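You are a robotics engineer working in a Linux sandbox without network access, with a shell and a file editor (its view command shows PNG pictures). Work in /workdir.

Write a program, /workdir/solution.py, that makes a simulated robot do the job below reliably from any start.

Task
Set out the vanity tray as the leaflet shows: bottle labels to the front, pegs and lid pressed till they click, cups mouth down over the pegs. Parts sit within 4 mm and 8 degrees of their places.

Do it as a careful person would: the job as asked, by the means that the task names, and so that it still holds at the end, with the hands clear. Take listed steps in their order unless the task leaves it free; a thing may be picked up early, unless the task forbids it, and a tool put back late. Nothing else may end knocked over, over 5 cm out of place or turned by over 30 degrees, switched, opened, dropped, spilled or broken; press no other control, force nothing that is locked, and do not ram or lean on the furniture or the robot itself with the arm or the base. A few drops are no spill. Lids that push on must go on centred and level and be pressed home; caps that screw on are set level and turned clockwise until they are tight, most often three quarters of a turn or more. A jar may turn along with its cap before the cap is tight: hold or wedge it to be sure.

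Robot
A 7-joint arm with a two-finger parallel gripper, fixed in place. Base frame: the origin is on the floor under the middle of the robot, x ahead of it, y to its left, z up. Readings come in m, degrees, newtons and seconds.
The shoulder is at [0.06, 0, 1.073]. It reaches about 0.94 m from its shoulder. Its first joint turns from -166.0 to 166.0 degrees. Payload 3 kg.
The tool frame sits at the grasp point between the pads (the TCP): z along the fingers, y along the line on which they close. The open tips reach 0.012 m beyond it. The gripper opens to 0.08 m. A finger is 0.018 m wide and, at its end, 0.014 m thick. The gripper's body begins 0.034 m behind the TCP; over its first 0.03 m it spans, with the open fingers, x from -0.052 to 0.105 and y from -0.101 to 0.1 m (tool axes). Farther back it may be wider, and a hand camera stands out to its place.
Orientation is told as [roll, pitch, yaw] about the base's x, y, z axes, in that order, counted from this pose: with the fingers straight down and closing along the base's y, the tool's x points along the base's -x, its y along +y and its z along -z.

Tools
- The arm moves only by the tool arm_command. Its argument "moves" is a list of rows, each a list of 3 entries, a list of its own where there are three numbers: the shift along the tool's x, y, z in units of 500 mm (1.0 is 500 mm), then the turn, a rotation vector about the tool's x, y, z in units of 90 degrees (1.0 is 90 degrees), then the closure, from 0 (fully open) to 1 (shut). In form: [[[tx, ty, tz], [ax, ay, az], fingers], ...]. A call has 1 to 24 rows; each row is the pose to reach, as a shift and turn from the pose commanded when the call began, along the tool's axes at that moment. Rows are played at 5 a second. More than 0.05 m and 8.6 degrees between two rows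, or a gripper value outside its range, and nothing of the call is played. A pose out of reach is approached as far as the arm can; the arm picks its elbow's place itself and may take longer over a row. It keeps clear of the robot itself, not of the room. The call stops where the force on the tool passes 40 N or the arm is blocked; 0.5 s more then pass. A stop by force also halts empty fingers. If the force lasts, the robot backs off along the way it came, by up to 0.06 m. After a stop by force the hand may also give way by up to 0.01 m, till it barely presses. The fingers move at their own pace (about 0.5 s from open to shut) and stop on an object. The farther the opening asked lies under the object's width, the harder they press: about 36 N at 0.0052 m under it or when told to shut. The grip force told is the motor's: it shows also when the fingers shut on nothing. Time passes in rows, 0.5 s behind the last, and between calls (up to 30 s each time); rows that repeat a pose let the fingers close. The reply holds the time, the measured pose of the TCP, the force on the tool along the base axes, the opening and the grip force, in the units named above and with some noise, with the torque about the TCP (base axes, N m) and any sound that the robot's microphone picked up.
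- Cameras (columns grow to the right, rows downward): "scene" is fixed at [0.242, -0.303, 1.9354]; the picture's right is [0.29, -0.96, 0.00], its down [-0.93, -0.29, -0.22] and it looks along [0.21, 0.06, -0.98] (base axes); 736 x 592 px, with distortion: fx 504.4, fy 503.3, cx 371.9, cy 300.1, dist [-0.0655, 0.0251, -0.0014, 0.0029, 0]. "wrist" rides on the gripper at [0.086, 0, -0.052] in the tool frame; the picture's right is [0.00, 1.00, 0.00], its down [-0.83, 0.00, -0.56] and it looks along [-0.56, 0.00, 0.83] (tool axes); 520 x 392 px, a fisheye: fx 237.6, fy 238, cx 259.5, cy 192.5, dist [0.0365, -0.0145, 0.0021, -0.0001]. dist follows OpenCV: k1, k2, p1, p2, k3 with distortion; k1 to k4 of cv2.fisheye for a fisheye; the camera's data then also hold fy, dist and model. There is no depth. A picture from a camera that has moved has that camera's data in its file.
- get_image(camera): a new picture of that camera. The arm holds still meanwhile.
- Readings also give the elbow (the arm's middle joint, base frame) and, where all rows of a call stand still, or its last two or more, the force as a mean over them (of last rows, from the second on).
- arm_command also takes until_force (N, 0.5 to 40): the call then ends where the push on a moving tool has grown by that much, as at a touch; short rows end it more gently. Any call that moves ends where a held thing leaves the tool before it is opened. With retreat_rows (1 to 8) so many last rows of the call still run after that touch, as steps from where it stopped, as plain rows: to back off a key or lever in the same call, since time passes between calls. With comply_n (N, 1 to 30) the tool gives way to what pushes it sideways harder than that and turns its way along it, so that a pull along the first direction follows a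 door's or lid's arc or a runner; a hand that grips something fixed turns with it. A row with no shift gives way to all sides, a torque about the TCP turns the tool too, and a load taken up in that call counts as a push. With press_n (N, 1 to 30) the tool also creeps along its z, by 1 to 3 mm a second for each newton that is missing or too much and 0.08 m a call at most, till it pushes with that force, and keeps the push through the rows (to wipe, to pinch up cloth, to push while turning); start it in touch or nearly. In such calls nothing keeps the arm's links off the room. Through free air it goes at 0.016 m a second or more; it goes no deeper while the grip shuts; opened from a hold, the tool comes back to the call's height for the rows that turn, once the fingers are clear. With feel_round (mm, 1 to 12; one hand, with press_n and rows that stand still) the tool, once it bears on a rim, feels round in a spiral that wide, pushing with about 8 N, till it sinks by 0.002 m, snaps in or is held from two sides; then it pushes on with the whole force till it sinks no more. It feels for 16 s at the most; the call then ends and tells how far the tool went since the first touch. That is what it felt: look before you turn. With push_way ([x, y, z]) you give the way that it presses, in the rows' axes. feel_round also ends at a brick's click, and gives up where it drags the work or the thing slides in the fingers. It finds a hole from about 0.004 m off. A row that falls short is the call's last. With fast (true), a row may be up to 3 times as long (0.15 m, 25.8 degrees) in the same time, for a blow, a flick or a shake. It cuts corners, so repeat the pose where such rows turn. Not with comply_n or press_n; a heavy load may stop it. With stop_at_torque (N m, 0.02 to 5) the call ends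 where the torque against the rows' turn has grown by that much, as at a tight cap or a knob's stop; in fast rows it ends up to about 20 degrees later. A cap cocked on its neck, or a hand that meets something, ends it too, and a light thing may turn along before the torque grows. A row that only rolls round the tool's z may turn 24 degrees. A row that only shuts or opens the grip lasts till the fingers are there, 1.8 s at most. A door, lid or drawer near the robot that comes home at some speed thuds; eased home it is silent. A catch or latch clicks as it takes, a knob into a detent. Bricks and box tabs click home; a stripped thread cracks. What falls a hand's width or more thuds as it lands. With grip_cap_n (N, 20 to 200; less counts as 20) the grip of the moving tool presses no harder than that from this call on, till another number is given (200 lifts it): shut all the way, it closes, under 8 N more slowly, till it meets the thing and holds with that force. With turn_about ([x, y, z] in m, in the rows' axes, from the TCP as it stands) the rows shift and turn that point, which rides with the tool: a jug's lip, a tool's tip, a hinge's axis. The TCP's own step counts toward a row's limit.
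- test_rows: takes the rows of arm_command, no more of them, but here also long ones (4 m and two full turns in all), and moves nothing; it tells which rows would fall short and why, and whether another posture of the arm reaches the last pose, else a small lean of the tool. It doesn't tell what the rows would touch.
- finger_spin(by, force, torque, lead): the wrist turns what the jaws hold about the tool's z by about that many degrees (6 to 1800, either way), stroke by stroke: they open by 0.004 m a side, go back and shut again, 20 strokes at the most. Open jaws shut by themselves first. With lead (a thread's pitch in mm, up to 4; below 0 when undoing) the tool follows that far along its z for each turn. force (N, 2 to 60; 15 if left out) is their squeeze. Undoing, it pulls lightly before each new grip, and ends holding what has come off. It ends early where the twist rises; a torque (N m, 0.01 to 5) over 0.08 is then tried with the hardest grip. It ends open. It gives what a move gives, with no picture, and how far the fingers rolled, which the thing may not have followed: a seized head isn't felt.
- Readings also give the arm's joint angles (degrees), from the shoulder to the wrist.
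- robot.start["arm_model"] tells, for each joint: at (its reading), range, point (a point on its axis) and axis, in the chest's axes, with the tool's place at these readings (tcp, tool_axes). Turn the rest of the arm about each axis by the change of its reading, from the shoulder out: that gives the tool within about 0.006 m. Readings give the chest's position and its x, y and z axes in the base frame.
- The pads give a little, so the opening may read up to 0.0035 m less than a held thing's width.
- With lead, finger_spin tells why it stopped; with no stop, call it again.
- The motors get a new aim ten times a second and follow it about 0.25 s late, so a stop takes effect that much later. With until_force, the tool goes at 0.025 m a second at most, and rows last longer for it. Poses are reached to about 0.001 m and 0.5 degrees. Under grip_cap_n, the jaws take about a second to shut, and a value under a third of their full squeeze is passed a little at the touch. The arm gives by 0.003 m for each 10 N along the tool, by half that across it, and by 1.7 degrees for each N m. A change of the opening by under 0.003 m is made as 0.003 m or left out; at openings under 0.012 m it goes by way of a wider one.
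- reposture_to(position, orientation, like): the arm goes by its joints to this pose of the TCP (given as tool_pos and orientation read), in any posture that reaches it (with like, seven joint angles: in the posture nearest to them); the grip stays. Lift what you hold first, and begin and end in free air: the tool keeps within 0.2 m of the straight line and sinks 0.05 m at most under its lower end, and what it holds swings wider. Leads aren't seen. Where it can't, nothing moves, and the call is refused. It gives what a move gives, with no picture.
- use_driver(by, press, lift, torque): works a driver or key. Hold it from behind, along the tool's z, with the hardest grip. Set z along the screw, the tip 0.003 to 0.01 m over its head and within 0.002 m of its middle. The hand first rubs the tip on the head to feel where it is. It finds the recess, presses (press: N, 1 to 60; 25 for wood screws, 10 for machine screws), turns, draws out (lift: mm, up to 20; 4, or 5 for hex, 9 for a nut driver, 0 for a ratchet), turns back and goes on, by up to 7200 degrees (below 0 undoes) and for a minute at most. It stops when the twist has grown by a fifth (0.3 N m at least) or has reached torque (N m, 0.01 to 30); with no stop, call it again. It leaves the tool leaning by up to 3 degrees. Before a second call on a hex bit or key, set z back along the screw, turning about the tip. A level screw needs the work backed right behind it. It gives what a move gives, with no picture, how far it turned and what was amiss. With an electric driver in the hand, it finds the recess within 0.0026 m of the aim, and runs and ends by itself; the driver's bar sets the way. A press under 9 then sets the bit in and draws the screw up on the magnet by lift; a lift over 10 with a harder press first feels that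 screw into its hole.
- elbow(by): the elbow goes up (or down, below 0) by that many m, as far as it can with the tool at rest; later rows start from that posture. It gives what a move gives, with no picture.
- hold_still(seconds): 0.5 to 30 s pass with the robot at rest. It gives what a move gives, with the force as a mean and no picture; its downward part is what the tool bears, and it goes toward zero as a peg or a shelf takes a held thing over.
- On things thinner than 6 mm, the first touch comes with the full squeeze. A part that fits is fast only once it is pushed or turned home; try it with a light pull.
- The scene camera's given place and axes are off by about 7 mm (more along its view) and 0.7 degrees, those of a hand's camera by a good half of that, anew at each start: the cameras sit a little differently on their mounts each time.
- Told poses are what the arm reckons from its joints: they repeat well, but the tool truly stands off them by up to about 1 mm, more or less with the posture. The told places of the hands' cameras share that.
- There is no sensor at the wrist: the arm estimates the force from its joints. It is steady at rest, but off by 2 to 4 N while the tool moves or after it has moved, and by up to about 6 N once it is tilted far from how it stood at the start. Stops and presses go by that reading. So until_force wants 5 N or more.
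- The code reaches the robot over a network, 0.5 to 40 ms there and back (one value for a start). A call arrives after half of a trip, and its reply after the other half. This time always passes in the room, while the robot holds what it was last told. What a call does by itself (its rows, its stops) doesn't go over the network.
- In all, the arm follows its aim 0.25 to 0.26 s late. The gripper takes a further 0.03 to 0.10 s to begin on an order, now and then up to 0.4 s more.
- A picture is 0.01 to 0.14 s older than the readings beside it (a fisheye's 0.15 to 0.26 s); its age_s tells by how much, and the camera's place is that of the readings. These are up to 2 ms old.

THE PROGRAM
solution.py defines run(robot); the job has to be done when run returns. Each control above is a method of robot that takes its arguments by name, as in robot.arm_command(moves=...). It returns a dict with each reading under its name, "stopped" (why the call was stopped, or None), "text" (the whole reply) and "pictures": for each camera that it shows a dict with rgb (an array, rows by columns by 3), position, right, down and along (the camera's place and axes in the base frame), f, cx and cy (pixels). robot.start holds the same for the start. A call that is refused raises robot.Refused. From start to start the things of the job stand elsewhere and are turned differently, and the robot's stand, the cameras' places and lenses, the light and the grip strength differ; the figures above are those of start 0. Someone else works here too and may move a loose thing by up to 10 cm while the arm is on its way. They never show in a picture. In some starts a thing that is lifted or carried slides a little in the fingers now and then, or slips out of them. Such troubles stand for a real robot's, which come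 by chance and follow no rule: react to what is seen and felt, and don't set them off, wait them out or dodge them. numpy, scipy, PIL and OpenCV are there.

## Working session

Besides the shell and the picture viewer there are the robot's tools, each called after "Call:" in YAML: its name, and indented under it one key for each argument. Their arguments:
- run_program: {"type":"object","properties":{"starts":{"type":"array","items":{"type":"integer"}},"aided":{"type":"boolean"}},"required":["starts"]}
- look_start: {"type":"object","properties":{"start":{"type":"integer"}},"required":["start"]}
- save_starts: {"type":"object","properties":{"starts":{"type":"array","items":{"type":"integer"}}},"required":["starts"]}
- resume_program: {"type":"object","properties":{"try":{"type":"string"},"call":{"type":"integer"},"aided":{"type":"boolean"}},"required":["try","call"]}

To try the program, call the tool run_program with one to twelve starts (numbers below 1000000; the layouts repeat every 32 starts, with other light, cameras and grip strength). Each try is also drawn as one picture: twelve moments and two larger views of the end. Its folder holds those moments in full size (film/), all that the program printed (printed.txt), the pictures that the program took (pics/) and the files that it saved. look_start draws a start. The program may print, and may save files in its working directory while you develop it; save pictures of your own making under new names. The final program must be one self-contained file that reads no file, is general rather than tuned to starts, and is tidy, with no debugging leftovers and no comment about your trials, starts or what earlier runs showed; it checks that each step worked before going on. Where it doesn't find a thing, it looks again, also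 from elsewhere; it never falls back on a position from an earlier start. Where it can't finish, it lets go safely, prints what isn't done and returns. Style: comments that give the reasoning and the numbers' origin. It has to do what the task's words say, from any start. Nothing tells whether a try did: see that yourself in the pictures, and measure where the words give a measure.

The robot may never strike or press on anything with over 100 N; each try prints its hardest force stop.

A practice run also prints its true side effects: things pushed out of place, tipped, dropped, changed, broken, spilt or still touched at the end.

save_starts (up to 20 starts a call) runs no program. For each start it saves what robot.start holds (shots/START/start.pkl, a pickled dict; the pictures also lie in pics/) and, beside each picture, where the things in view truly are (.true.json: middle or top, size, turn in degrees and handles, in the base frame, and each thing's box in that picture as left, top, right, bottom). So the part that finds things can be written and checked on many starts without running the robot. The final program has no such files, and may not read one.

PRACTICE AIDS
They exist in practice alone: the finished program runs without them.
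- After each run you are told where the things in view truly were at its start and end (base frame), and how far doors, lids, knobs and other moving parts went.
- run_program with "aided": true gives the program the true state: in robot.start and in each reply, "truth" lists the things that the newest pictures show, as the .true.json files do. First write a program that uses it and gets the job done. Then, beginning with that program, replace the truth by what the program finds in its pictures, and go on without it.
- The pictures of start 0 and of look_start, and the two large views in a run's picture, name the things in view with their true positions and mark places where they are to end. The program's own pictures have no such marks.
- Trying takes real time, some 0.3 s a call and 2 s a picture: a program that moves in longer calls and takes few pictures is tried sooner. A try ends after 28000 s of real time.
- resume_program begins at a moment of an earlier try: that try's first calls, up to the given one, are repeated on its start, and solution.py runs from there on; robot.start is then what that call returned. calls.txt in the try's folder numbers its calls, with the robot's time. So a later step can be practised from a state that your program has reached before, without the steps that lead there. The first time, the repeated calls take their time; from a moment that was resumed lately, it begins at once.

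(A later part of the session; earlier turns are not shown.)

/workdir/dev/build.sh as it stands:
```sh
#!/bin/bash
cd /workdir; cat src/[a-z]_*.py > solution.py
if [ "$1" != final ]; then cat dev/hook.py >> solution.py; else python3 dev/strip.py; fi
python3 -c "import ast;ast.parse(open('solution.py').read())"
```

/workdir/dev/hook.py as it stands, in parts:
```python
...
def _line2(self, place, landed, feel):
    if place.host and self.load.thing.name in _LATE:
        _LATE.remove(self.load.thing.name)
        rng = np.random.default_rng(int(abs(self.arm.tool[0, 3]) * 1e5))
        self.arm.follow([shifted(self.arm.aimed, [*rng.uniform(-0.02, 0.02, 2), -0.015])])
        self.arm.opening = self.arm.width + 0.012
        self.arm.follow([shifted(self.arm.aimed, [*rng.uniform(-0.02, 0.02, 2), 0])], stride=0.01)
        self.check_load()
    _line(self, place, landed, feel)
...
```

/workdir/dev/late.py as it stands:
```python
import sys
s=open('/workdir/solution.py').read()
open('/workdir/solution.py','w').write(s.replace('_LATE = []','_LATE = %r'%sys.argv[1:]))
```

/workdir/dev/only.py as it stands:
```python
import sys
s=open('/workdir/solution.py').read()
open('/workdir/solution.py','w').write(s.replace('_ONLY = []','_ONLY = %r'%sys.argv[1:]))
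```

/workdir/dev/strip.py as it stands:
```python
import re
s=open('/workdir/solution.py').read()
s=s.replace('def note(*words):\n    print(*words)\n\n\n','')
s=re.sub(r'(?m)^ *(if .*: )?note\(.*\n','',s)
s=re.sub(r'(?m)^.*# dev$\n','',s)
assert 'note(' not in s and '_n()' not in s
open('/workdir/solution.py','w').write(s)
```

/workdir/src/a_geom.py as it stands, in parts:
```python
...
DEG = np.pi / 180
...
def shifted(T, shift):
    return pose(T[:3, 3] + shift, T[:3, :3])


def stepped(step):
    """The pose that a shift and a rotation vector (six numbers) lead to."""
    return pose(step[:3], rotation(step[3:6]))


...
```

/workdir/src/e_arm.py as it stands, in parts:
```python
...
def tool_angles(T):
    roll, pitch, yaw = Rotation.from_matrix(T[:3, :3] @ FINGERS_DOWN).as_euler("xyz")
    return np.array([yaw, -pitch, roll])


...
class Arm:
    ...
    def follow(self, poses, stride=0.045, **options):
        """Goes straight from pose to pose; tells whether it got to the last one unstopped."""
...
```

Call:
run_program:
  starts: [224,226,229,235]
  aided: true

```text
start 224: the program ran to its end; ended at 261 s after 136 calls; force stops 0; side effects: none; picture: runs/042_start224/film.png
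truly, at the start (base frame, m): hand wash dispenser middle [0.822, -0.07, 0.835], turned 38.0 degrees; amenity caddy middle [0.399, 0.023, 0.771], turned 1.0 degrees; shower cap carton middle [0.369, 0.271, 0.79], turned -90.0 degrees; cotton bud carton middle [0.351, -0.246, 0.79], turned 107.0 degrees; teal dental kit middle [0.62, 0.16, 0.84], turned 0.0 degrees; comb carton middle [0.58, 0.16, 0.82], turned 0.0 degrees; orange dental kit middle [0.546, 0.16, 0.84], turned 0.0 degrees; welcome sign middle [0.383, 0.159, 0.785], turned 0.0 degrees; rinse cup middle [0.461, -0.554, 0.782], turned 105.0 degrees; rinse cup middle [0.647, -0.588, 0.782], turned -101.0 degrees; shampoo miniature middle [0.414, -0.238, 0.781], turned -107.0 degrees; conditioner miniature middle [0.308, -0.427, 0.781], turned 100.0 degrees; shower gel miniature middle [0.427, -0.67, 0.781], turned 20.0 degrees; body lotion miniature middle [0.403, -0.399, 0.781], turned -169.0 degrees; china soap dish middle [0.56, 0.312, 0.751], turned -91.0 degrees; lavender soap middle [0.324, -0.078, 0.75], turned 82.0 degrees
truly, at the end (base frame, m): hand wash dispenser middle [0.822, -0.07, 0.835], turned 38.0 degrees; amenity caddy middle [0.399, 0.023, 0.771], turned 1.0 degrees; shower cap carton middle [0.369, 0.271, 0.79], turned -90.0 degrees; cotton bud carton middle [0.351, -0.246, 0.79], turned 107.0 degrees; teal dental kit middle [0.62, 0.16, 0.84], turned 0.0 degrees; comb carton middle [0.58, 0.16, 0.82], turned 0.0 degrees; orange dental kit middle [0.546, 0.16, 0.84], turned 0.0 degrees; welcome sign middle [0.383, 0.159, 0.785], turned 0.0 degrees; rinse cup middle [0.461, -0.554, 0.782], turned 105.0 degrees; rinse cup middle [0.647, -0.588, 0.782], turned -101.0 degrees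; shampoo miniature middle [0.414, -0.238, 0.781], turned -107.0 degrees; conditioner miniature middle [0.308, -0.427, 0.781], turned 100.0 degrees; shower gel miniature middle [0.427, -0.67, 0.781], turned 20.0 degrees; body lotion miniature middle [0.403, -0.399, 0.781], turned -169.0 degrees; china soap dish middle [0.56, 0.312, 0.751], turned -91.0 degrees; cotton pad jar middle [0.49, -0.753, 0.768], turned 97.0 degrees
left peg: the left peg slipped out of the fingers.
right peg: the right peg slipped out of the fingers.
Not done: left cup, right cup, jar, lid, caddy, yellow carton, pink carton, orange kit, comb, teal kit, dispenser, dish, soap, shampoo, conditioner, shower gel, body lotion, sign.

start 226: the program ran to its end; ended at 313 s after 157 calls; force stops 0; side effects: none; picture: runs/042_start226/film.png
truly, at the start (base frame, m): hand wash dispenser middle [0.469, 0.684, 0.835], turned 104.0 degrees; amenity caddy middle [0.392, 0.281, 0.771], turned 44.0 degrees; shower cap carton middle [0.424, 0.388, 0.79], turned 144.0 degrees; cotton bud carton middle [0.221, 0.372, 0.79], turned -93.0 degrees; teal dental kit middle [0.431, 0.516, 0.84], turned 45.0 degrees; comb carton middle [0.403, 0.488, 0.82], turned 45.0 degrees; orange dental kit middle [0.379, 0.464, 0.84], turned 45.0 degrees; welcome sign middle [0.264, 0.348, 0.785], turned 45.0 degrees; rinse cup middle [0.838, -0.098, 0.782], turned -164.0 degrees; rinse cup middle [0.943, 0.044, 0.782], turned -65.0 degrees; shampoo miniature middle [0.551, 0.089, 0.781], turned 76.0 degrees; conditioner miniature middle [0.636, -0.023, 0.781], turned 143.0 degrees; shower gel miniature middle [0.56, 0.002, 0.781], turned -46.0 degrees; body lotion miniature middle [0.477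, 0.054, 0.781], turned -74.0 degrees; china soap dish middle [0.293, 0.231, 0.751], turned -30.0 degrees; lavender soap middle [0.391, 0.164, 0.75], turned -33.0 degrees
truly, at the end (base frame, m): hand wash dispenser middle [0.469, 0.684, 0.835], turned 104.0 degrees; amenity caddy middle [0.392, 0.281, 0.771], turned 44.0 degrees; shower cap carton middle [0.424, 0.388, 0.79], turned 144.0 degrees; cotton bud carton middle [0.221, 0.372, 0.79], turned -93.0 degrees; teal dental kit middle [0.431, 0.516, 0.84], turned 45.0 degrees; comb carton middle [0.403, 0.488, 0.82], turned 45.0 degrees; orange dental kit middle [0.379, 0.464, 0.84], turned 45.0 degrees; welcome sign middle [0.264, 0.348, 0.785], turned 45.0 degrees; rinse cup middle [0.838, -0.098, 0.782], turned -164.0 degrees; rinse cup middle [0.943, 0.044, 0.782], turned -65.0 degrees; shampoo miniature middle [0.551, 0.089, 0.781], turned 76.0 degrees; conditioner miniature middle [0.636, -0.023, 0.781], turned 143.0 degrees; shower gel miniature middle [0.56, 0.002, 0.781], turned -46.0 degrees; body lotion miniature middle [0.477, 0.054, 0.781], turned -74.0 degrees; lavender soap middle [0.391, 0.164, 0.75], turned -33.0 degrees; cotton pad jar middle [0.72, -0.075, 0.768], turned -22.0 degrees
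left peg: the left peg slipped out of the fingers.
right peg: the right peg slipped out of the fingers.
right peg: the right peg slipped out of the fingers.
Not done: left cup, right cup, jar, lid, caddy, yellow carton, pink carton, orange kit, comb, teal kit, dispenser, dish, soap, shampoo, conditioner, shower gel, body lotion, sign.

start 229: the program ran to its end; ended at 291 s after 145 calls; force stops 0; side effects: none; picture: runs/042_start229/film.png
truly, at the start (base frame, m): hand wash dispenser middle [0.501, 0.556, 0.835], turned 172.0 degrees; amenity caddy middle [0.359, 0.397, 0.771], turned 46.0 degrees; shower cap carton middle [0.438, 0.447, 0.79], turned 50.0 degrees; cotton bud carton middle [0.269, 0.432, 0.79], turned -150.0 degrees; teal dental kit middle [0.395, 0.682, 0.84], turned 42.0 degrees; comb carton middle [0.366, 0.656, 0.82], turned 42.0 degrees; orange dental kit middle [0.341, 0.633, 0.84], turned 42.0 degrees; welcome sign middle [0.221, 0.522, 0.785], turned 42.0 degrees; rinse cup middle [0.783, -0.018, 0.782], turned -63.0 degrees; rinse cup middle [0.839, 0.086, 0.782], turned -31.0 degrees; shampoo miniature middle [0.431, 0.153, 0.781], turned 46.0 degrees; conditioner miniature middle [0.613, 0.52, 0.781], turned -124.0 degrees; shower gel miniature middle [0.63, -0.006, 0.781], turned 0.0 degrees; body lotion miniature middle [0.252, 0.265, 0.781], turned 167.0 degrees; china soap dish middle [0.227, 0.344, 0.751], turned -117.0 degrees; lavender soap middle [0.325, 0.223, 0.75], turned -33.0 degrees
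truly, at the end (base frame, m): hand wash dispenser middle [0.501, 0.556, 0.835], turned 172.0 degrees; amenity caddy middle [0.359, 0.397, 0.771], turned 46.0 degrees; shower cap carton middle [0.438, 0.447, 0.79], turned 50.0 degrees; cotton bud carton middle [0.269, 0.432, 0.79], turned -150.0 degrees; teal dental kit middle [0.395, 0.682, 0.84], turned 42.0 degrees; comb carton middle [0.366, 0.656, 0.82], turned 42.0 degrees; orange dental kit middle [0.341, 0.633, 0.84], turned 42.0 degrees; welcome sign middle [0.221, 0.522, 0.785], turned 42.0 degrees; rinse cup middle [0.783, -0.018, 0.782], turned -63.0 degrees; rinse cup middle [0.839, 0.086, 0.782], turned -31.0 degrees; shampoo miniature middle [0.431, 0.153, 0.781], turned 46.0 degrees; conditioner miniature middle [0.613, 0.52, 0.781], turned -124.0 degrees; shower gel miniature middle [0.63, -0.006, 0.781], turned 0.0 degrees; body lotion miniature middle [0.252, 0.265, 0.781], turned 167.0 degrees; china soap dish middle [0.227, 0.344, 0.751], turned -117.0 degrees; lavender soap middle [0.325, 0.223, 0.75], turned -33.0 degrees
left peg: the left peg slipped out of the fingers.
right peg: the right peg slipped out of the fingers.
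Not done: left cup, right cup, jar, lid, caddy, yellow carton, pink carton, orange kit, comb, teal kit, dispenser, dish, soap, shampoo, conditioner, shower gel, body lotion, sign.

start 235: the program ran to its end; ended at 270 s after 135 calls; force stops 0; side effects: none; picture: runs/042_start235/film.png
truly, at the start (base frame, m): hand wash dispenser middle [0.487, 0.531, 0.835], turned 175.0 degrees; amenity caddy middle [0.311, 0.385, 0.771], turned 21.0 degrees; shower cap carton middle [0.649, 0.475, 0.79], turned 3.0 degrees; cotton bud carton middle [0.354, 0.635, 0.79], turned 47.0 degrees; teal dental kit middle [0.303, 0.539, 0.84], turned 36.0 degrees; comb carton middle [0.271, 0.516, 0.82], turned 36.0 degrees; orange dental kit middle [0.243, 0.496, 0.84], turned 36.0 degrees; welcome sign middle [0.111, 0.4, 0.785], turned 36.0 degrees; rinse cup middle [0.633, -0.103, 0.782], turned -71.0 degrees; rinse cup middle [0.805, -0.044, 0.782], turned -58.0 degrees; shampoo miniature middle [0.436, 0.06, 0.781], turned -137.0 degrees; conditioner miniature middle [0.344, 0.234, 0.781], turned -107.0 degrees; shower gel miniature middle [0.711, -0.158, 0.781], turned 62.0 degrees; body lotion miniature middle [0.36, 0.155, 0.781], turned 31.0 degrees; china soap dish middle [0.204, 0.296, 0.751], turned 29.0 degrees; lavender soap middle [0.277, 0.196, 0.75], turned -30.0 degrees
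truly, at the end (base frame, m): hand wash dispenser middle [0.487, 0.531, 0.835], turned 175.0 degrees; amenity caddy middle [0.311, 0.385, 0.771], turned 21.0 degrees; shower cap carton middle [0.649, 0.475, 0.79], turned 3.0 degrees; cotton bud carton middle [0.354, 0.635, 0.79], turned 47.0 degrees; teal dental kit middle [0.303, 0.539, 0.84], turned 36.0 degrees; comb carton middle [0.271, 0.516, 0.82], turned 36.0 degrees; orange dental kit middle [0.243, 0.496, 0.84], turned 36.0 degrees; welcome sign middle [0.111, 0.4, 0.785], turned 36.0 degrees; rinse cup middle [0.633, -0.103, 0.782], turned -71.0 degrees; rinse cup middle [0.805, -0.044, 0.782], turned -58.0 degrees; shampoo miniature middle [0.436, 0.06, 0.781], turned -137.0 degrees; conditioner miniature middle [0.344, 0.234, 0.781], turned -107.0 degrees; shower gel miniature middle [0.711, -0.158, 0.781], turned 62.0 degrees; body lotion miniature middle [0.36, 0.155, 0.781], turned 31.0 degrees; china soap dish middle [0.204, 0.296, 0.751], turned 29.0 degrees; lavender soap middle [0.277, 0.196, 0.75], turned -30.0 degrees
left peg: the left peg slipped out of the fingers.
right peg: the right peg slipped out of the fingers.
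Not done: left cup, right cup, jar, lid, caddy, yellow carton, pink carton, orange kit, comb, teal kit, dispenser, dish, soap, shampoo, conditioner, shower gel, body lotion, sign.
```

```bash
cd /workdir; for r in runs/042_*; do echo "== $r"; grep -A200 "peg slipped" $r/notes.txt | grep -v "search\|latest\|alike\|host\|there\|TRUTH\|TIMES\|gauge\|ends" | cut -c1-110; done
```

```text
== runs/042_start224
TROUBLE the left peg slipped out of the fingers 48
   relocate left peg 0.69 [-19.3  14.7  10. ] 0
left peg seat cost 0.0 w 16 [-90.  -0.] call 56
  hover 0.64 [-0.  -0.1  0.2] -0.0
  closed w15.0 f36.1 s0.82 r0.72 [-0.2  0.2 -0.2]
  lowered [0. 0.] [0.2 0.1 5.4] of 6.0 [1.3, -1.8, 3.4] 74
   HEARD snap call 75
  pushed True [ 1.  -1.1 -0.4] [-1.0, -0.8, 4.2]
  after 0.52 rival 0.00 [ 0.9 -0.8  0.1] 0.5
right peg seat cost 0.7 w 16 [132.  -9.] call 78
  hover 0.62 [-0.7  3.1  0.2] -0.0
  closed w15.0 f35.9 s0.56 r0.47 [-0.1  0.1 -0.1]
TROUBLE the right peg slipped out of the fingers 92
   relocate right peg 0.69 [18.9 17.3 10. ] 1
right peg seat cost 0.0 w 16 [-90.  -0.] call 100
  hover 0.59 [-1. -1.  0.] -0.0
  closed w15.0 f36.1 s0.88 r0.91 [-0.5  0.3 -0.2]
  lowered [0. 0.] [ 0.6 -0.4  3.4] of 6.0 [0.3, 0.6, 1.7] 120
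   HEARD snap call 121
  pushed True [ 1.  -1.5 -0.6] [-0.7, 1.1, 3.4]
  after 0.49 rival 0.00 [ 0.5 -0.5  0. ] 0.2
== runs/042_start226
TROUBLE the left peg slipped out of the fingers 43
   relocate left peg 0.62 [16.8  8.9 10. ] 0
left peg seat cost 0.0 w 16 [-30.  -0.] call 52
  hover 0.56 [ 0.6 -1.   0. ] 0.0
  closed w15.2 f24.9 s0.80 r0.77 [-0.1  0.4  0.1]
  lowered [0. 0.] [0.6 0.2 5.6] of 6.0 [-1.2, 1.5, 0.9] 71
   HEARD snap call 72
  pushed True [ 1.4  0.  -0.4] [2.4, 0.6, 2.0]
  after 0.59 rival 0.00 [ 0.6 -0.1  0.2] 1.1
right peg seat cost 11.7 w 16 [167. -40.] call 75
  hover 0.63 [-1.8  1.3 -0. ] -0.0
  closed w15.0 f25.2 s0.75 r0.71 [ 0.1 -0.2  0. ]
TROUBLE the right peg slipped out of the fingers 88
   relocate right peg 0.69 [  0.8 -15.5  10. ] 0
right peg seat cost 0.0 w 16 [45. -0.] call 98
  hover 0.59 [ 0.2  0.2 -0. ] 0.0
  closed w15.0 f25.7 s0.85 r0.80 [-0.3  0.2  0. ]
   STOPPED stopped in row 4: the held thing left the tool; the commanded pose is  call 108
TROUBLE the right peg slipped out of the fingers 108
   relocate right peg 0.79 [ 0.3  1.8 10. ] 1
   relocate right peg 0.76 [ 0.2  1.6 10. ] 1
right peg seat cost 0.0 w 16 [51.  0.] call 123
  hover 0.64 [ 0.3  0.3 -0.2] 0.0
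  closed w15.2 f25.5 s0.73 r0.79 [ 0.3 -0.3 -0.3]
  lowered [0. 0.] [ 1.  -0.2  4.5] of 6.0 [1.7, 0.3, 1.8] 141
   HEARD snap call 142
  pushed True [ 3.3 -0.8 -1.2] [-0.9, 0.4, 1.7]
  after 0.60 rival 0.00 [ 1.5 -0.3  0.1] 1.9
== runs/042_start229
TROUBLE the left peg slipped out of the fingers 45
   relocate left peg 0.52 [-9.1 21.3 13.6] 10
   relocate left peg 0.59 [ 0.7 19.8 10.1] 0
left peg seat cost 0.0 w 16 [-45.   0.] call 61
  hover 0.64 [ 0.4 -0.6 -0.1] -0.0
  closed w15.0 f38.7 s0.82 r0.81 [ 0.2 -0.4  0. ]
  lowered [0. 0.] [0.1 0.3 5.8] of 6.0 [-0.3, -1.9, 2.6] 77
   HEARD snap call 78
  pushed True [ 0.6 -0.   0.1] [-2.0, -2.2, 2.2]
  after 0.54 rival 0.00 [ 0.6 -0.   0.1] 0.4
right peg seat cost 3.1 w 16 [-9. 33.] call 81
  hover 0.51 [-1.2 -1.3 -0.2] 0.0
  closed w15.0 f39.5 s0.59 r0.74 [ 2.4  0.2 -0.2]
TROUBLE the right peg slipped out of the fingers 94
   relocate right peg 0.50 [ 18.7 -18.2  10.1] 0
   relocate right peg 0.56 [ 18.8 -18.1  10.1] 0
right peg seat cost 0.0 w 16 [90. -0.] call 110
  hover 0.59 [-0.1  1.6 -0.3] -0.0
  closed w15.0 f39.0 s0.82 r0.73 [ 0.3 -0.1  0.2]
  lowered [0. 0.] [ 0.5 -0.1  5.2] of 6.0 [0.7, -0.3, 3.2] 129
   HEARD snap call 130
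  pushed True [ 2.4  0.8 -0.4] [-1.8, -1.6, 2.9]
  after 0.61 rival 0.00 [1.4 0.5 0.1] 1.5
== runs/042_start235
TROUBLE the left peg slipped out of the fingers 45
   relocate left peg 0.54 [-10.2   8.   10. ] 1
   relocate left peg 0.58 [-10.1   8.   10.1] 1
left peg seat cost 0.0 w 16 [-45.  -0.] call 59
  hover 0.56 [-0.  -1.3 -0.1] 0.0
  closed w15.1 f25.9 s0.84 r0.80 [ 0.  -0.2  0.3]
  lowered [0. 0.] [0.3 0.1 5.5] of 6.0 [0.5, -0.6, 2.9] 75
   HEARD snap call 76
  pushed True [ 1.2  0.  -0.2] [-0.5, -2.6, 4.3]
  after 0.49 rival 0.00 [ 0.6 -0.1  0.1] 1.0
right peg seat cost 1.6 w 16 [160. -24.] call 79
  hover 0.57 [-0.4 -0.3 -0. ] -0.0
  closed w15.1 f26.0 s0.71 r0.61 [ 0.1 -0.1 -0. ]
TROUBLE the right peg slipped out of the fingers 93
   relocate right peg 0.66 [10.2  3.4 10. ] 0
right peg seat cost 0.0 w 16 [-45.   0.] call 100
  hover 0.64 [ 0.  -0.9  0.1] 0.0
  closed w15.1 f26.4 s0.90 r0.89 [0.3 0.1 0.4]
  lowered [0. 0.] [ 0.6 -0.2  4.2] of 6.0 [0.6, 0.5, 2.7] 119
   HEARD snap call 120
  pushed True [ 1.  -0.4 -0.4] [2.2, 0.1, 4.0]
  after 0.51 rival 0.00 [ 0.5 -0.2  0.1] 0.5
```

```bash
cd /workdir && python3 - <<'E'
s=open('dev/hook.py').read()
s=s.replace("self.arm.follow([shifted(self.arm.aimed, [*rng.uniform(-0.02, 0.02, 2), -0.015])])","self.arm.follow([shifted(self.arm.aimed, [*rng.uniform(-0.02, 0.02, 2), -0.012]) @ stepped([0, 0, 0, 0, (18 if tool_angles(self.arm.tool)[1] < 0 else -18) * DEG, 0])])")
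open('dev/hook.py','w').write(s)
E
dev/build.sh && python3 dev/only.py "left peg" "right peg" && python3 dev/late.py "left peg" "right peg"
```

```text
(no output)
```

Call:
run_program:
  starts: [224,226,229,235]
  aided: true

```text
start 224: the program ran to its end; ended at 459 s after 211 calls; force stops 0; side effects: none; picture: runs/043_start224/film.png
truly, at the start (base frame, m): hand wash dispenser middle [0.822, -0.07, 0.835], turned 38.0 degrees; amenity caddy middle [0.399, 0.023, 0.771], turned 1.0 degrees; shower cap carton middle [0.369, 0.271, 0.79], turned -90.0 degrees; cotton bud carton middle [0.351, -0.246, 0.79], turned 107.0 degrees; teal dental kit middle [0.62, 0.16, 0.84], turned 0.0 degrees; comb carton middle [0.58, 0.16, 0.82], turned 0.0 degrees; orange dental kit middle [0.546, 0.16, 0.84], turned 0.0 degrees; welcome sign middle [0.383, 0.159, 0.785], turned 0.0 degrees; rinse cup middle [0.461, -0.554, 0.782], turned 105.0 degrees; rinse cup middle [0.647, -0.588, 0.782], turned -101.0 degrees; shampoo miniature middle [0.414, -0.238, 0.781], turned -107.0 degrees; conditioner miniature middle [0.308, -0.427, 0.781], turned 100.0 degrees; shower gel miniature middle [0.427, -0.67, 0.781], turned 20.0 degrees; body lotion miniature middle [0.403, -0.399, 0.781], turned -169.0 degrees; china soap dish middle [0.56, 0.312, 0.751], turned -91.0 degrees; lavender soap middle [0.324, -0.078, 0.75], turned 82.0 degrees
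truly, at the end (base frame, m): hand wash dispenser middle [0.822, -0.07, 0.835], turned 38.0 degrees; amenity caddy middle [0.399, 0.023, 0.771], turned 1.0 degrees; shower cap carton middle [0.369, 0.271, 0.79], turned -90.0 degrees; cotton bud carton middle [0.351, -0.246, 0.79], turned 107.0 degrees; teal dental kit middle [0.62, 0.16, 0.84], turned 0.0 degrees; comb carton middle [0.58, 0.16, 0.82], turned 0.0 degrees; orange dental kit middle [0.546, 0.16, 0.84], turned 0.0 degrees; welcome sign middle [0.383, 0.159, 0.785], turned 0.0 degrees; rinse cup middle [0.461, -0.554, 0.782], turned 105.0 degrees; rinse cup middle [0.647, -0.588, 0.782], turned -101.0 degrees; shampoo miniature middle [0.414, -0.238, 0.781], turned -107.0 degrees; conditioner miniature middle [0.308, -0.427, 0.781], turned 100.0 degrees; shower gel miniature middle [0.427, -0.67, 0.781], turned 20.0 degrees; body lotion miniature middle [0.403, -0.399, 0.781], turned -169.0 degrees; china soap dish middle [0.56, 0.312, 0.751], turned -91.0 degrees; cotton pad jar middle [0.49, -0.753, 0.768], turned 97.0 degrees
left peg: the left peg slipped out of the fingers.
right peg: the right peg slipped out of the fingers.
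Not done: left cup, right cup, jar, lid, caddy, yellow carton, pink carton, orange kit, comb, teal kit, dispenser, dish, soap, shampoo, conditioner, shower gel, body lotion, sign.

start 226: the program ran to its end; ended at 684 s after 304 calls; force stops 0; side effects: none; picture: runs/043_start226/film.png
truly, at the start (base frame, m): hand wash dispenser middle [0.469, 0.684, 0.835], turned 104.0 degrees; amenity caddy middle [0.392, 0.281, 0.771], turned 44.0 degrees; shower cap carton middle [0.424, 0.388, 0.79], turned 144.0 degrees; cotton bud carton middle [0.221, 0.372, 0.79], turned -93.0 degrees; teal dental kit middle [0.431, 0.516, 0.84], turned 45.0 degrees; comb carton middle [0.403, 0.488, 0.82], turned 45.0 degrees; orange dental kit middle [0.379, 0.464, 0.84], turned 45.0 degrees; welcome sign middle [0.264, 0.348, 0.785], turned 45.0 degrees; rinse cup middle [0.838, -0.098, 0.782], turned -164.0 degrees; rinse cup middle [0.943, 0.044, 0.782], turned -65.0 degrees; shampoo miniature middle [0.551, 0.089, 0.781], turned 76.0 degrees; conditioner miniature middle [0.636, -0.023, 0.781], turned 143.0 degrees; shower gel miniature middle [0.56, 0.002, 0.781], turned -46.0 degrees; body lotion miniature middle [0.477, 0.054, 0.781], turned -74.0 degrees; china soap dish middle [0.293, 0.231, 0.751], turned -30.0 degrees; lavender soap middle [0.391, 0.164, 0.75], turned -33.0 degrees
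truly, at the end (base frame, m): hand wash dispenser middle [0.469, 0.684, 0.835], turned 104.0 degrees; amenity caddy middle [0.392, 0.281, 0.771], turned 44.0 degrees; shower cap carton middle [0.424, 0.388, 0.79], turned 144.0 degrees; cotton bud carton middle [0.221, 0.372, 0.79], turned -93.0 degrees; teal dental kit middle [0.431, 0.516, 0.84], turned 45.0 degrees; comb carton middle [0.403, 0.488, 0.82], turned 45.0 degrees; orange dental kit middle [0.379, 0.464, 0.84], turned 45.0 degrees; welcome sign middle [0.264, 0.348, 0.785], turned 45.0 degrees; rinse cup middle [0.838, -0.098, 0.782], turned -164.0 degrees; rinse cup middle [0.943, 0.044, 0.782], turned -65.0 degrees; shampoo miniature middle [0.547, 0.04, 0.754], turned -42.0 degrees; conditioner miniature middle [0.636, -0.023, 0.781], turned 143.0 degrees; shower gel miniature middle [0.56, 0.002, 0.781], turned -46.0 degrees; body lotion miniature middle [0.476, 0.054, 0.781], turned -74.0 degrees; lavender soap middle [0.391, 0.164, 0.75], turned -33.0 degrees; cotton pad jar middle [0.72, -0.075, 0.768], turned -22.0 degrees
left peg: the left peg slipped out of the fingers.
right peg: the right peg slipped out of the fingers.
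right peg: the right peg does not go in.
While putting the right peg back: held as it is now, it leaves the hand no room.
Not done: left cup, right cup, jar, lid, caddy, yellow carton, pink carton, orange kit, comb, teal kit, dispenser, dish, soap, shampoo, conditioner, shower gel, body lotion, sign.

start 229: the program ran to its end; ended at 1078 s after 440 calls; force stops 3, the hardest at 40 N; side effects: none; picture: runs/043_start229/film.png
truly, at the start (base frame, m): hand wash dispenser middle [0.501, 0.556, 0.835], turned 172.0 degrees; amenity caddy middle [0.359, 0.397, 0.771], turned 46.0 degrees; shower cap carton middle [0.438, 0.447, 0.79], turned 50.0 degrees; cotton bud carton middle [0.269, 0.432, 0.79], turned -150.0 degrees; teal dental kit middle [0.395, 0.682, 0.84], turned 42.0 degrees; comb carton middle [0.366, 0.656, 0.82], turned 42.0 degrees; orange dental kit middle [0.341, 0.633, 0.84], turned 42.0 degrees; welcome sign middle [0.221, 0.522, 0.785], turned 42.0 degrees; rinse cup middle [0.783, -0.018, 0.782], turned -63.0 degrees; rinse cup middle [0.839, 0.086, 0.782], turned -31.0 degrees; shampoo miniature middle [0.431, 0.153, 0.781], turned 46.0 degrees; conditioner miniature middle [0.613, 0.52, 0.781], turned -124.0 degrees; shower gel miniature middle [0.63, -0.006, 0.781], turned 0.0 degrees; body lotion miniature middle [0.252, 0.265, 0.781], turned 167.0 degrees; china soap dish middle [0.227, 0.344, 0.751], turned -117.0 degrees; lavender soap middle [0.325, 0.223, 0.75], turned -33.0 degrees
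truly, at the end (base frame, m): hand wash dispenser middle [0.501, 0.556, 0.835], turned 172.0 degrees; amenity caddy middle [0.359, 0.397, 0.771], turned 46.0 degrees; shower cap carton middle [0.438, 0.447, 0.79], turned 50.0 degrees; cotton bud carton middle [0.269, 0.432, 0.79], turned -150.0 degrees; teal dental kit middle [0.395, 0.682, 0.84], turned 42.0 degrees; comb carton middle [0.366, 0.656, 0.82], turned 42.0 degrees; orange dental kit middle [0.341, 0.633, 0.84], turned 42.0 degrees; welcome sign middle [0.221, 0.522, 0.785], turned 42.0 degrees; rinse cup middle [0.783, -0.018, 0.782], turned -63.0 degrees; rinse cup middle [0.839, 0.086, 0.782], turned -31.0 degrees; shampoo miniature middle [0.431, 0.153, 0.781], turned 46.0 degrees; conditioner miniature middle [0.613, 0.52, 0.781], turned -124.0 degrees; shower gel miniature middle [0.63, -0.006, 0.781], turned 0.0 degrees; body lotion miniature middle [0.252, 0.265, 0.781], turned 167.0 degrees; china soap dish middle [0.227, 0.344, 0.751], turned -117.0 degrees; lavender soap middle [0.325, 0.223, 0.75], turned -33.0 degrees
left peg: the left peg slipped out of the fingers.
left peg: the left peg does not go in.
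right peg: the right peg slipped out of the fingers.
Not done: left cup, right cup, jar, lid, caddy, yellow carton, pink carton, orange kit, comb, teal kit, dispenser, dish, soap, shampoo, conditioner, shower gel, body lotion, sign.

start 235: the program ran to its end; ended at 798 s after 362 calls; force stops 0; side effects: none; picture: runs/043_start235/film.png
truly, at the start (base frame, m): hand wash dispenser middle [0.487, 0.531, 0.835], turned 175.0 degrees; amenity caddy middle [0.311, 0.385, 0.771], turned 21.0 degrees; shower cap carton middle [0.649, 0.475, 0.79], turned 3.0 degrees; cotton bud carton middle [0.354, 0.635, 0.79], turned 47.0 degrees; teal dental kit middle [0.303, 0.539, 0.84], turned 36.0 degrees; comb carton middle [0.271, 0.516, 0.82], turned 36.0 degrees; orange dental kit middle [0.243, 0.496, 0.84], turned 36.0 degrees; welcome sign middle [0.111, 0.4, 0.785], turned 36.0 degrees; rinse cup middle [0.633, -0.103, 0.782], turned -71.0 degrees; rinse cup middle [0.805, -0.044, 0.782], turned -58.0 degrees; shampoo miniature middle [0.436, 0.06, 0.781], turned -137.0 degrees; conditioner miniature middle [0.344, 0.234, 0.781], turned -107.0 degrees; shower gel miniature middle [0.711, -0.158, 0.781], turned 62.0 degrees; body lotion miniature middle [0.36, 0.155, 0.781], turned 31.0 degrees; china soap dish middle [0.204, 0.296, 0.751], turned 29.0 degrees; lavender soap middle [0.277, 0.196, 0.75], turned -30.0 degrees
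truly, at the end (base frame, m): hand wash dispenser middle [0.713, -0.059, 0.835], turned 0.0 degrees; amenity caddy middle [0.311, 0.385, 0.771], turned 21.0 degrees; shower cap carton middle [0.649, 0.475, 0.79], turned 3.0 degrees; cotton bud carton middle [0.354, 0.635, 0.79], turned 47.0 degrees; teal dental kit middle [0.303, 0.539, 0.84], turned 36.0 degrees; comb carton middle [0.271, 0.516, 0.82], turned 36.0 degrees; orange dental kit middle [0.243, 0.496, 0.84], turned 36.0 degrees; welcome sign middle [0.111, 0.4, 0.785], turned 36.0 degrees; rinse cup middle [0.633, -0.103, 0.782], turned -71.0 degrees; rinse cup middle [0.805, -0.044, 0.782], turned -58.0 degrees; shampoo miniature middle [0.436, 0.06, 0.781], turned -137.0 degrees; conditioner miniature middle [0.344, 0.234, 0.781], turned -107.0 degrees; shower gel miniature middle [0.711, -0.158, 0.781], turned 62.0 degrees; body lotion miniature middle [0.36, 0.155, 0.781], turned 31.0 degrees; china soap dish middle [0.204, 0.296, 0.751], turned 29.0 degrees; lavender soap middle [0.277, 0.196, 0.75], turned -30.0 degrees
left peg: the left peg slipped out of the fingers.
left peg: the left peg slipped out of the fingers.
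left peg: the fingers did not close on the left peg.
right peg: the right peg slipped out of the fingers.
right peg: the right peg slipped out of the fingers.
right peg: the right peg slipped out of the fingers.
Not done: left cup, right cup, jar, lid, caddy, yellow carton, pink carton, orange kit, comb, teal kit, dispenser, dish, soap, shampoo, conditioner, shower gel, body lotion, sign.
```

```bash
cd /workdir; for r in runs/043_start226 runs/043_start229; do echo "== $r"; grep -A300 "peg slipped" $r/notes.txt | grep -v "search\|latest\|alike\|host\|there\|TRUTH\|TIMES\|ends\|afar" | cut -c1-150; done
```

```text
== runs/043_start226
TROUBLE the left peg slipped out of the fingers 44
   relocate left peg 0.53 [-14.3 -16.4  16.6] 76
   relocate left peg 0.49 [-14.4 -16.   16.6] 76
left peg ASIDE cost 6.3 w 15.598943674043175 [122.  12.] call 80
  hover 0.59 [-0.5  0.6  0.1] 0.2
  closed w15.0 f25.1 s0.62 r0.53 [-0.4  0.4  0.2]
  gauge 0.71 [-0.8  0.2  1.5] slid 0.69 [-0.8  0.2  1.5] 97
  refit 0.71 turned 0.69 [-0.8  0.2  1.5] 2
  lowered [0. 0.] [0.1 0.1 0.4] of 0 [-0.1, -0.8, -0.9] 100
  after 0.61 rival 0.00 [-0.2  1.2 -0. ] 0.7
left peg seat cost 5.2 w 15.600068037695515 [119.  24.] call 103
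  hover 0.59 [-1.7  2.2  0. ] 0.1
  closed w15.0 f25.4 s1.00 r0.93 [-0.5  0.  -1.8]
  gauge 0.96 [ 0.3  0.  -1.6] slid 0.98 [ 0.3  0.  -1.6] 120
  refit 0.96 turned 0.98 [ 0.3  0.  -1.6] 1
  lowered [0. 0.] [-0.1  0.8  4.9] of 6.0 [0.3, -1.0, 1.9] 123
   HEARD snap call 124
  pressed True [ 1.2  2.5 -1.7] [0.2, -0.6, 1.9] stopped in row 24: it sank and bears again, or is held from two sides; the commanded pose is now the 
  after 0.68 rival 0.00 [ 0.2  0.8 -0. ] 2.2
right peg seat cost 12.0 w 16 [167. -40.] call 127
  hover 0.67 [-2.2  1.5 -0. ] -0.0
  closed w15.0 f24.8 s0.88 r0.79 [-0.2  0.  -0.1]
   STOPPED stopped in row 4: the arm was blocked (forearm on something outside);  call 138
TROUBLE the right peg slipped out of the fingers 139
   relocate right peg 0.57 [22.7 43.1 18.3] 90
   relocate right peg 0.59 [22.4 42.9 18.5] 90
right peg ASIDE cost 15.5 w 15.599922641126351 [176. -24.] call 157
  hover 0.59 [-0.5  0.1  0.1] 0.3
  closed w14.7 f25.2 s0.53 r0.49 [-1.6  0.   0.3]
  gauge 0.77 [-1.1 -0.   1.3] slid 0.77 [-1.2 -0.   1.4] 175
  refit 0.77 turned 0.77 [-1.6 -0.1  1.8] 1
  lowered [0. 0.] [-0.1  0.1 -1.4] of 0 [1.1, 2.4, -0.4] 178
  after 0.54 rival 0.00 [ 0.5  1.7 -0. ] 0.1
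right peg seat cost 6.2 w 15.600068037695515 [150.  24.] call 181
  hover 0.54 [-3.5  2.4 -0. ] -0.2
right peg seat cost 6.2 w 15.600068037695515 [150.  24.] call 187
  hover 0.55 [-0.1 -0.1 -0. ] 0.2
  closed w14.7 f25.0 s0.79 r0.76 [-0.1  0.  -1.6]
  gauge 0.68 [ 0.8  0.  -0.4] slid 0.70 [ 1.1  0.  -0.5] 203
  refit 0.68 turned 0.79 [5.9 0.1 7.4] 9
  lowered [0. 0.] [-0.4  0.2  6.3] of 6.0 [1.4, 1.7, 0.5] 206
  pressed False [-2.6  5.5  4. ] [2.2, -0.1, 7.1] None
  gauge 0.57 [ 1.3 -0.1  2.1] slid 0.70 [-3.5 -0.1  4.2] 212
  refit 0.57 turned 0.63 [-6.9 -0.1 -9.5] 13
  lowered [0. 0.] [-0.   0.1  3.8] of 6.0 [0.7, -0.7, -0.8] 215
  pressed False [  9.8   2.7 -25.9] [4.6, 1.1, 19.8] None
TROUBLE the right peg does not go in 218
  gauge 0.24 [-0.7  0.  -1.2] slid 0.33 [ 0.4 -0.   4.7] 226
  refit 0.24 turned 0.38 [ 7.1 -0.3  8.2] 7
   relocate right peg 0.61 [-16.3   7.6   3.2] 90
   relocate right peg 0.62 [-16.6   8.2   3.2] 90
right peg ASIDE cost 9.2 w 15.600068037695515 [150.  24.] call 245
  hover 0.59 [-2.2  0.8  0. ] 0.4
  closed w15.0 f24.4 s0.95 r0.92 [ 0.2  0.1 -1.7]
  gauge 0.86 [ 0.8 -0.  -0.4] slid 0.86 [ 0.8 -0.  -0.4] 261
  refit 0.86 turned 0.86 [ 0.9 -0.  -0.4] 0
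  lowered [0. 0.] [-0.7  0.5 -0.3] of 0 [1.5, -0.1, 0.6] 264
  after 0.65 rival 0.00 [-0.3  1.1 -0. ] 0.3
right peg seat cost 0.0 w 16 [-45.  -0.] call 267
  hover 0.74 [ 0.6 -1.   0.2] 0.0
  closed w15.0 f25.0 s0.81 r0.81 [-0.4  0.1  0.2]
  gauge 0.79 [ 0.  -0.1  0. ] slid 0.79 [-0.  -0.1  0.1] 284
  lowered [0. 0.] [0.  0.1 5.5] of 6.0 [-0.4, 1.4, 1.3] 288
   HEARD snap call 289
  pushed True [ 0.6  0.1 -0.4] [-2.5, -0.6, 3.2]
  after 0.65 rival 0.00 [-0.1 -0.1  0.1] 1.0
== runs/043_start229
TROUBLE the left peg slipped out of the fingers 46
   relocate left peg 0.62 [-12.    2.9  35.2] 106
   relocate left peg 0.62 [-12.3   4.3  35.3] 108
left peg ASIDE cost 7.0 w 15.59761196148588 [115. -20.] call 61
  hover 0.65 [-1.7  1.9  0. ] -0.1
  closed w14.6 f38.8 s0.75 r0.70 [ 0.1  0.  -1. ]
  gauge 0.80 [ 1.5 -0.  -1.3] slid 0.81 [ 1.6 -0.  -1.3] 78
  refit 0.80 turned 0.81 [ 1.6 -0.  -1.3] 1
  lowered [0. 0.] [-0.4  0.2  3.1] of 0 [0.5, -1.0, 0.9] 81
  after 0.57 rival 0.00 [-1.1  0.4 -0. ] 0.2
left peg seat cost 5.5 w 15.600068037695515 [-0. 24.] call 84
  hover 0.57 [2.2 0.6 0. ] 0.3
left peg ASIDE cost 16.0 w 15.600068037695515 [-179.   16.] call 90
  hover 0.36 [-3.4 -0.7  0. ] -0.3
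  closed w14.6 f39.5 s0.79 r0.83 [-0.9 -0.1 -1.1]
  gauge 0.55 [-0.2 -0.1  0. ] slid 0.55 [-0.2 -0.1  0. ] 107
  refit 0.55 turned 0.57 [ 2.1 -0.1  4.2] 5
  lowered [0. 0.] [ 0.2 -0.4 -5.1] of 0 [0.5, -1.2, 1.2] 111
  after 0.48 rival 0.00 [ 0.2 -0.9 -0. ] 0.1
left peg seat cost 0.0 w 16 [-90.  -0.] call 114
  hover 0.39 [ 2.5  2.4 -0.1] 0.0
  closed w15.0 f39.4 s0.77 r0.62 [ 0.2 -0.4 -0.2]
  gauge 0.69 [ 0.3 -0.1  0.1] slid 0.70 [ 0.4 -0.1 -0. ] 129
  lowered [0. 0.] [ 0.3 -0.2  5.7] of 6.0 [-0.6, -1.6, 1.6] 132
  pushed False [0.9 0.2 5.3] [-0.2, -0.9, -0.3]
  pressed False [ 5.  -2.9  1.9] [-0.4, 1.9, 7.3] None
  gauge 0.38 [ 0.2  0.5 -0. ] slid 0.61 [-1.2  0.4  6.7] 139
  felt -2.9 142
  refit 0.50 turned 0.63 [ 9.7  0.7 -1.5] 12
  lowered [0. 0.] [0.3 0.  5.3] of 6.0 [0.0, -0.2, 0.8] 146
  pushed False [ 3.  -0.7  4.5] [-1.0, -0.1, 0.2]
  pressed False [-0.1  9.   5.3] [-1.7, 0.5, 8.9] None
  lowered [-1.4  0.4] [0.3 0.2 5. ] of 6.0 [-1.5, -1.0, 1.0] 152
  pushed False [1.2 0.3 4.8] [-1.8, -0.5, 2.5]
  pressed False [-2.8  5.8  5.1] [0.5, -2.9, 7.0] None
  lowered [ 1.4 -0.4] [ 0.5 -0.1  5.3] of 6.0 [-0.5, -0.9, 0.5] 158
  pushed False [ 0.7 -0.   5.4] [-0.2, -0.3, 2.4]
  pressed False [ 3.8 -0.8  4.2] [-0.4, 0.8, 7.4] None
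  gauge 0.38 [ 0.1 -0.5 -0.2] slid 0.56 [-1.4 -0.5  9.2] 165
  felt -0.6 168
  refit 0.52 turned 0.67 [ 8.3 -0.5 -1.4] 8
  lowered [-0.4 -1.4] [0.2 0.2 5. ] of 6.0 [-0.1, 0.7, -0.2] 172
  pushed False [ 0.4 -0.2  4.5] [1.7, -1.4, 0.0]
  pressed False [2.7 2.8 3.5] [-0.4, -0.8, 1.4] stopped in row 24: it sank and bears again, or is held from two sides; the commanded pose is now the m
  lowered [0.4 1.4] [0.  0.1 4.2] of 6.0 [-1.1, -0.2, 0.5] 178
  pushed False [ 3.3 -1.   3.7] [-0.3, 0.2, 0.2]
  pressed False [ 3.3 -4.   2.8] [0.4, -0.5, 1.0] stopped in row 24: it sank and bears again, or is held from two sides; the commanded pose is now the
  lowered [-2.6  0.7] [ 0.4 -0.   4.1] of 6.0 [1.5, -0.1, 0.9] 184
  pushed False [ 2.2 -0.5  3. ] [0.3, -0.9, 1.1]
  pressed False [-1.4  3.7 -3.1] [-1.7, -1.6, 6.1] None
  lowered [ 2.6 -0.7] [ 0.6  0.6 -3.3] of 6.0 [-1.0, -0.4, 0.1] 190
  pushed False [  6.8  -0.9 -10.8] [0.7, -0.5, 0.0]
  pressed False [  7.7  -2.1 -32.1] [-0.4, -0.3, -0.6] stopped in row 24: it sank and bears again, or is held from two sides; the commanded pose is no
  lowered [-1.2 -0.7] [ -0.2   0.6 -13.1] of 6.0 [0.6, 0.3, 0.3] 196
  pushed False [  2.8  -0.6 -31.2] [6.9, -0.4, 4.7]
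  pressed False [  3.1  -0.8 -32.1] [-0.2, 1.9, 7.3] None
  lowered [1.2 0.7] [  0.1  -0.2 -12.9] of 6.0 [0.8, 1.0, 0.3] 202
  pushed False [  0.8  -0.6 -32. ] [1.7, -2.0, 3.8]
  pressed False [  0.7  -0.3 -32. ] [2.0, 1.7, 5.2] None
  gauge 0.18 [-0.2  0.2 -0.5] slid 0.30 [-7.8  0.2  1.4] 209
  refit 0.30 turned 0.25 [-8.4  0.2 -0.7] 8
  lowered [ 0.7 -1.2] [ -0.1   0.  -13. ] of 6.0 [-0.8, -0.5, -1.0] 212
  pushed False [  1.   -0.2 -31.2] [2.0, -1.0, 4.6]
  pressed False [  2.3   6.  -33.3] [-4.4, 1.7, 9.5] None
  lowered [-0.7  1.2] [  0.5  -0.  -12.9] of 6.0 [0.0, -1.2, -1.0] 218
  pushed False [  0.3   0.1 -33.3] [1.5, -0.9, 1.3]
  pressed False [  5.5   2.  -33.3] [-1.2, 4.3, 7.8] None
  lowered [-0.7 -2.6] [ 0.3  0.1 -2.2] of 6.0 [-0.4, -0.6, -1.1] 223
  pushed False [ -0.    0.3 -25.3] [1.6, -0.4, -1.0]
   STOPPED stopped in row 24: the force on the tool passed its limit at 40 N (the call 225
  pressed False [  1.7   4.5 -33.3] [0.8, -1.2, 1.5] stopped in row 24: the force on the tool passed its limit at 40 N (the readings are from after th
  lowered [0.7 2.6] [ -0.2   0.3 -13.2] of 6.0 [0.8, -0.9, -2.5] 229
  pushed False [ -0.3   0.1 -33.4] [0.0, -0.4, 3.7]
   STOPPED stopped in row 12: the force on the tool passed its limit at 40 N (the call 231
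  pressed False [ -1.8   3.  -33.5] [-0.2, 0.5, -0.5] stopped in row 12: the force on the tool passed its limit at 40 N (the readings are from after t
  lowered [-3.9  1. ] [  0.2   0.4 -12.8] of 6.0 [2.1, 0.1, -0.3] 235
  pushed False [  0.3   0.4 -33.2] [-1.0, -0.8, 3.1]
  pressed False [  2.5  -5.2 -33.6] [5.8, 1.2, 6.1] None
  lowered [ 3.9 -1. ] [  0.2  -0.1 -13.2] of 6.0 [1.8, 0.4, -0.1] 241
  pushed False [  0.4   0.1 -33.4] [-0.2, -1.4, 1.7]
   STOPPED stopped in row 24: the force on the tool passed its limit at 40 N (the call 243
  pressed False [ -1.1   4.5 -33.5] [-1.4, -0.1, 0.0] stopped in row 24: the force on the tool passed its limit at 40 N (the readings are from after t
TROUBLE the left peg does not go in 244
  gauge 0.24 [-0.4  0.   0.1] slid 0.31 [-2.2 -0.1  0.3] 250
  lowered [0. 0.] [ -0.2  -0.5 -13.3] of 0 [-0.5, 0.0, 0.4] 253
  after 0.04 rival 0.00 [-0.4 -0.4  0. ] 1.2
  after 0.19 rival 0.00 [ 0.3 -0.6  0.1] 1.2
  after 0.26 rival 0.00 [ 0.4 -0.7  0.2] 1.5
left peg seat cost 0.0 w 16 [-75.  -1.] call 264
  hover 0.11 [-0. -0.  0.] 0.0
   relocate left peg 0.58 [  0.4 -23.6   7.8] 90
   relocate left peg 0.52 [  0.8 -23.6   7.8] 90
left peg ASIDE cost 6.0 w 15.600068037695515 [91. -0.] call 301
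  hover 0.49 [-0.8  1.7  0. ] -0.6
  closed w14.6 f39.1 s0.58 r0.45 [ 0.7  0.3 -1.4]
  gauge 0.58 [ 0.1 -0.2 -0.1] slid 0.57 [ 0.  -0.2 -0.1] 317
  refit 0.58 turned 0.65 [-0.8 -0.3  1.9] 2
  lowered [0. 0.] [0.6 0.3 0.6] of 0 [0.8, -1.1, -0.1] 320
  after 0.61 rival 0.00 [ 1. -0.  0.] 0.3
left peg seat cost 5.2 w 15.600068037695515 [120.  24.] call 323
  hover 0.43 [-1.2  2.8 -0. ] 0.0
  closed w15.0 f38.6 s0.79 r0.73 [-0.1 -0.1 -1.1]
  gauge 0.87 [ 0.5  0.1 -0.1] slid 0.88 [-0.5  0.1  0.4] 340
  refit 0.87 turned 0.98 [ 3.1 -0.1  3.4] 4
  lowered [0. 0.] [-0.1  0.3  6.3] of 6.0 [-0.2, 0.9, -1.1] 343
   HEARD snap call 344
  pressed True [ 3.2 -1.2  0.8] [0.0, 1.1, 0.2] stopped in row 24: it sank and bears again, or is held from two sides; the commanded pose is now the m
  after 0.39 rival 0.00 [ 1.2 -0.4 -0. ] 0.5
right peg seat cost 3.1 w 16 [-9. 32.] call 347
  hover 0.52 [-0.2 -2.5  0.1] -0.0
  closed w15.0 f38.9 s0.70 r0.74 [ 0.5 -0.2  0.4]
TROUBLE the right peg slipped out of the fingers 360
   relocate right peg 0.59 [-24.3  13.7  17.7] 90
   relocate right peg 0.56 [-24.1  13.6  17.9] 88
right peg ASIDE cost 14.8 w 15.59311558698746 [166. -28.] call 375
  hover 0.44 [-1.4  0.9  0.2] -0.2
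  closed w14.6 f39.0 s0.49 r0.64 [-2.3 -0.1 -0.2]
  gauge 0.80 [ 0.   0.  -0.2] slid 0.81 [-0.   0.  -0.2] 392
  refit 0.80 turned 0.82 [-0.5 -0.   0.4] 0
  lowered [0. 0.] [-0.2 -0.2 -0.5] of 0 [1.9, -2.0, -0.4] 396
  after 0.65 rival 0.00 [0.5 0.1 0. ] 0.0
right peg seat cost 6.2 w 15.600068037695515 [30. 24.] call 399
  hover 0.37 [ 3.6  2.1 -0. ] -0.1
right peg seat cost 6.2 w 15.600068037695515 [30. 24.] call 405
  hover 0.54 [-0.2 -0.3 -0. ] 0.5
  closed w14.6 f39.3 s0.30 r0.60 [-2.5  0.1 -0.8]
  gauge 0.72 [ 3.3 -0.1 -2. ] slid 0.85 [ 4.4 -0.3  0.9] 420
  refit 0.85 turned 0.88 [ 4.6 -0.4  0.9] 3
  lowered [0. 0.] [ 0.  -0.1  5.1] of 6.0 [3.6, -2.7, 0.8] 423
   HEARD snap call 424
  pressed True [ 1.   1.8 -0.7] [0.9, -3.0, 4.1] stopped in row 24: it sank and bears again, or is held from two sides; the commanded pose is now the 
  after 0.65 rival 0.00 [ 0.2  1.1 -0. ] 0.7
```

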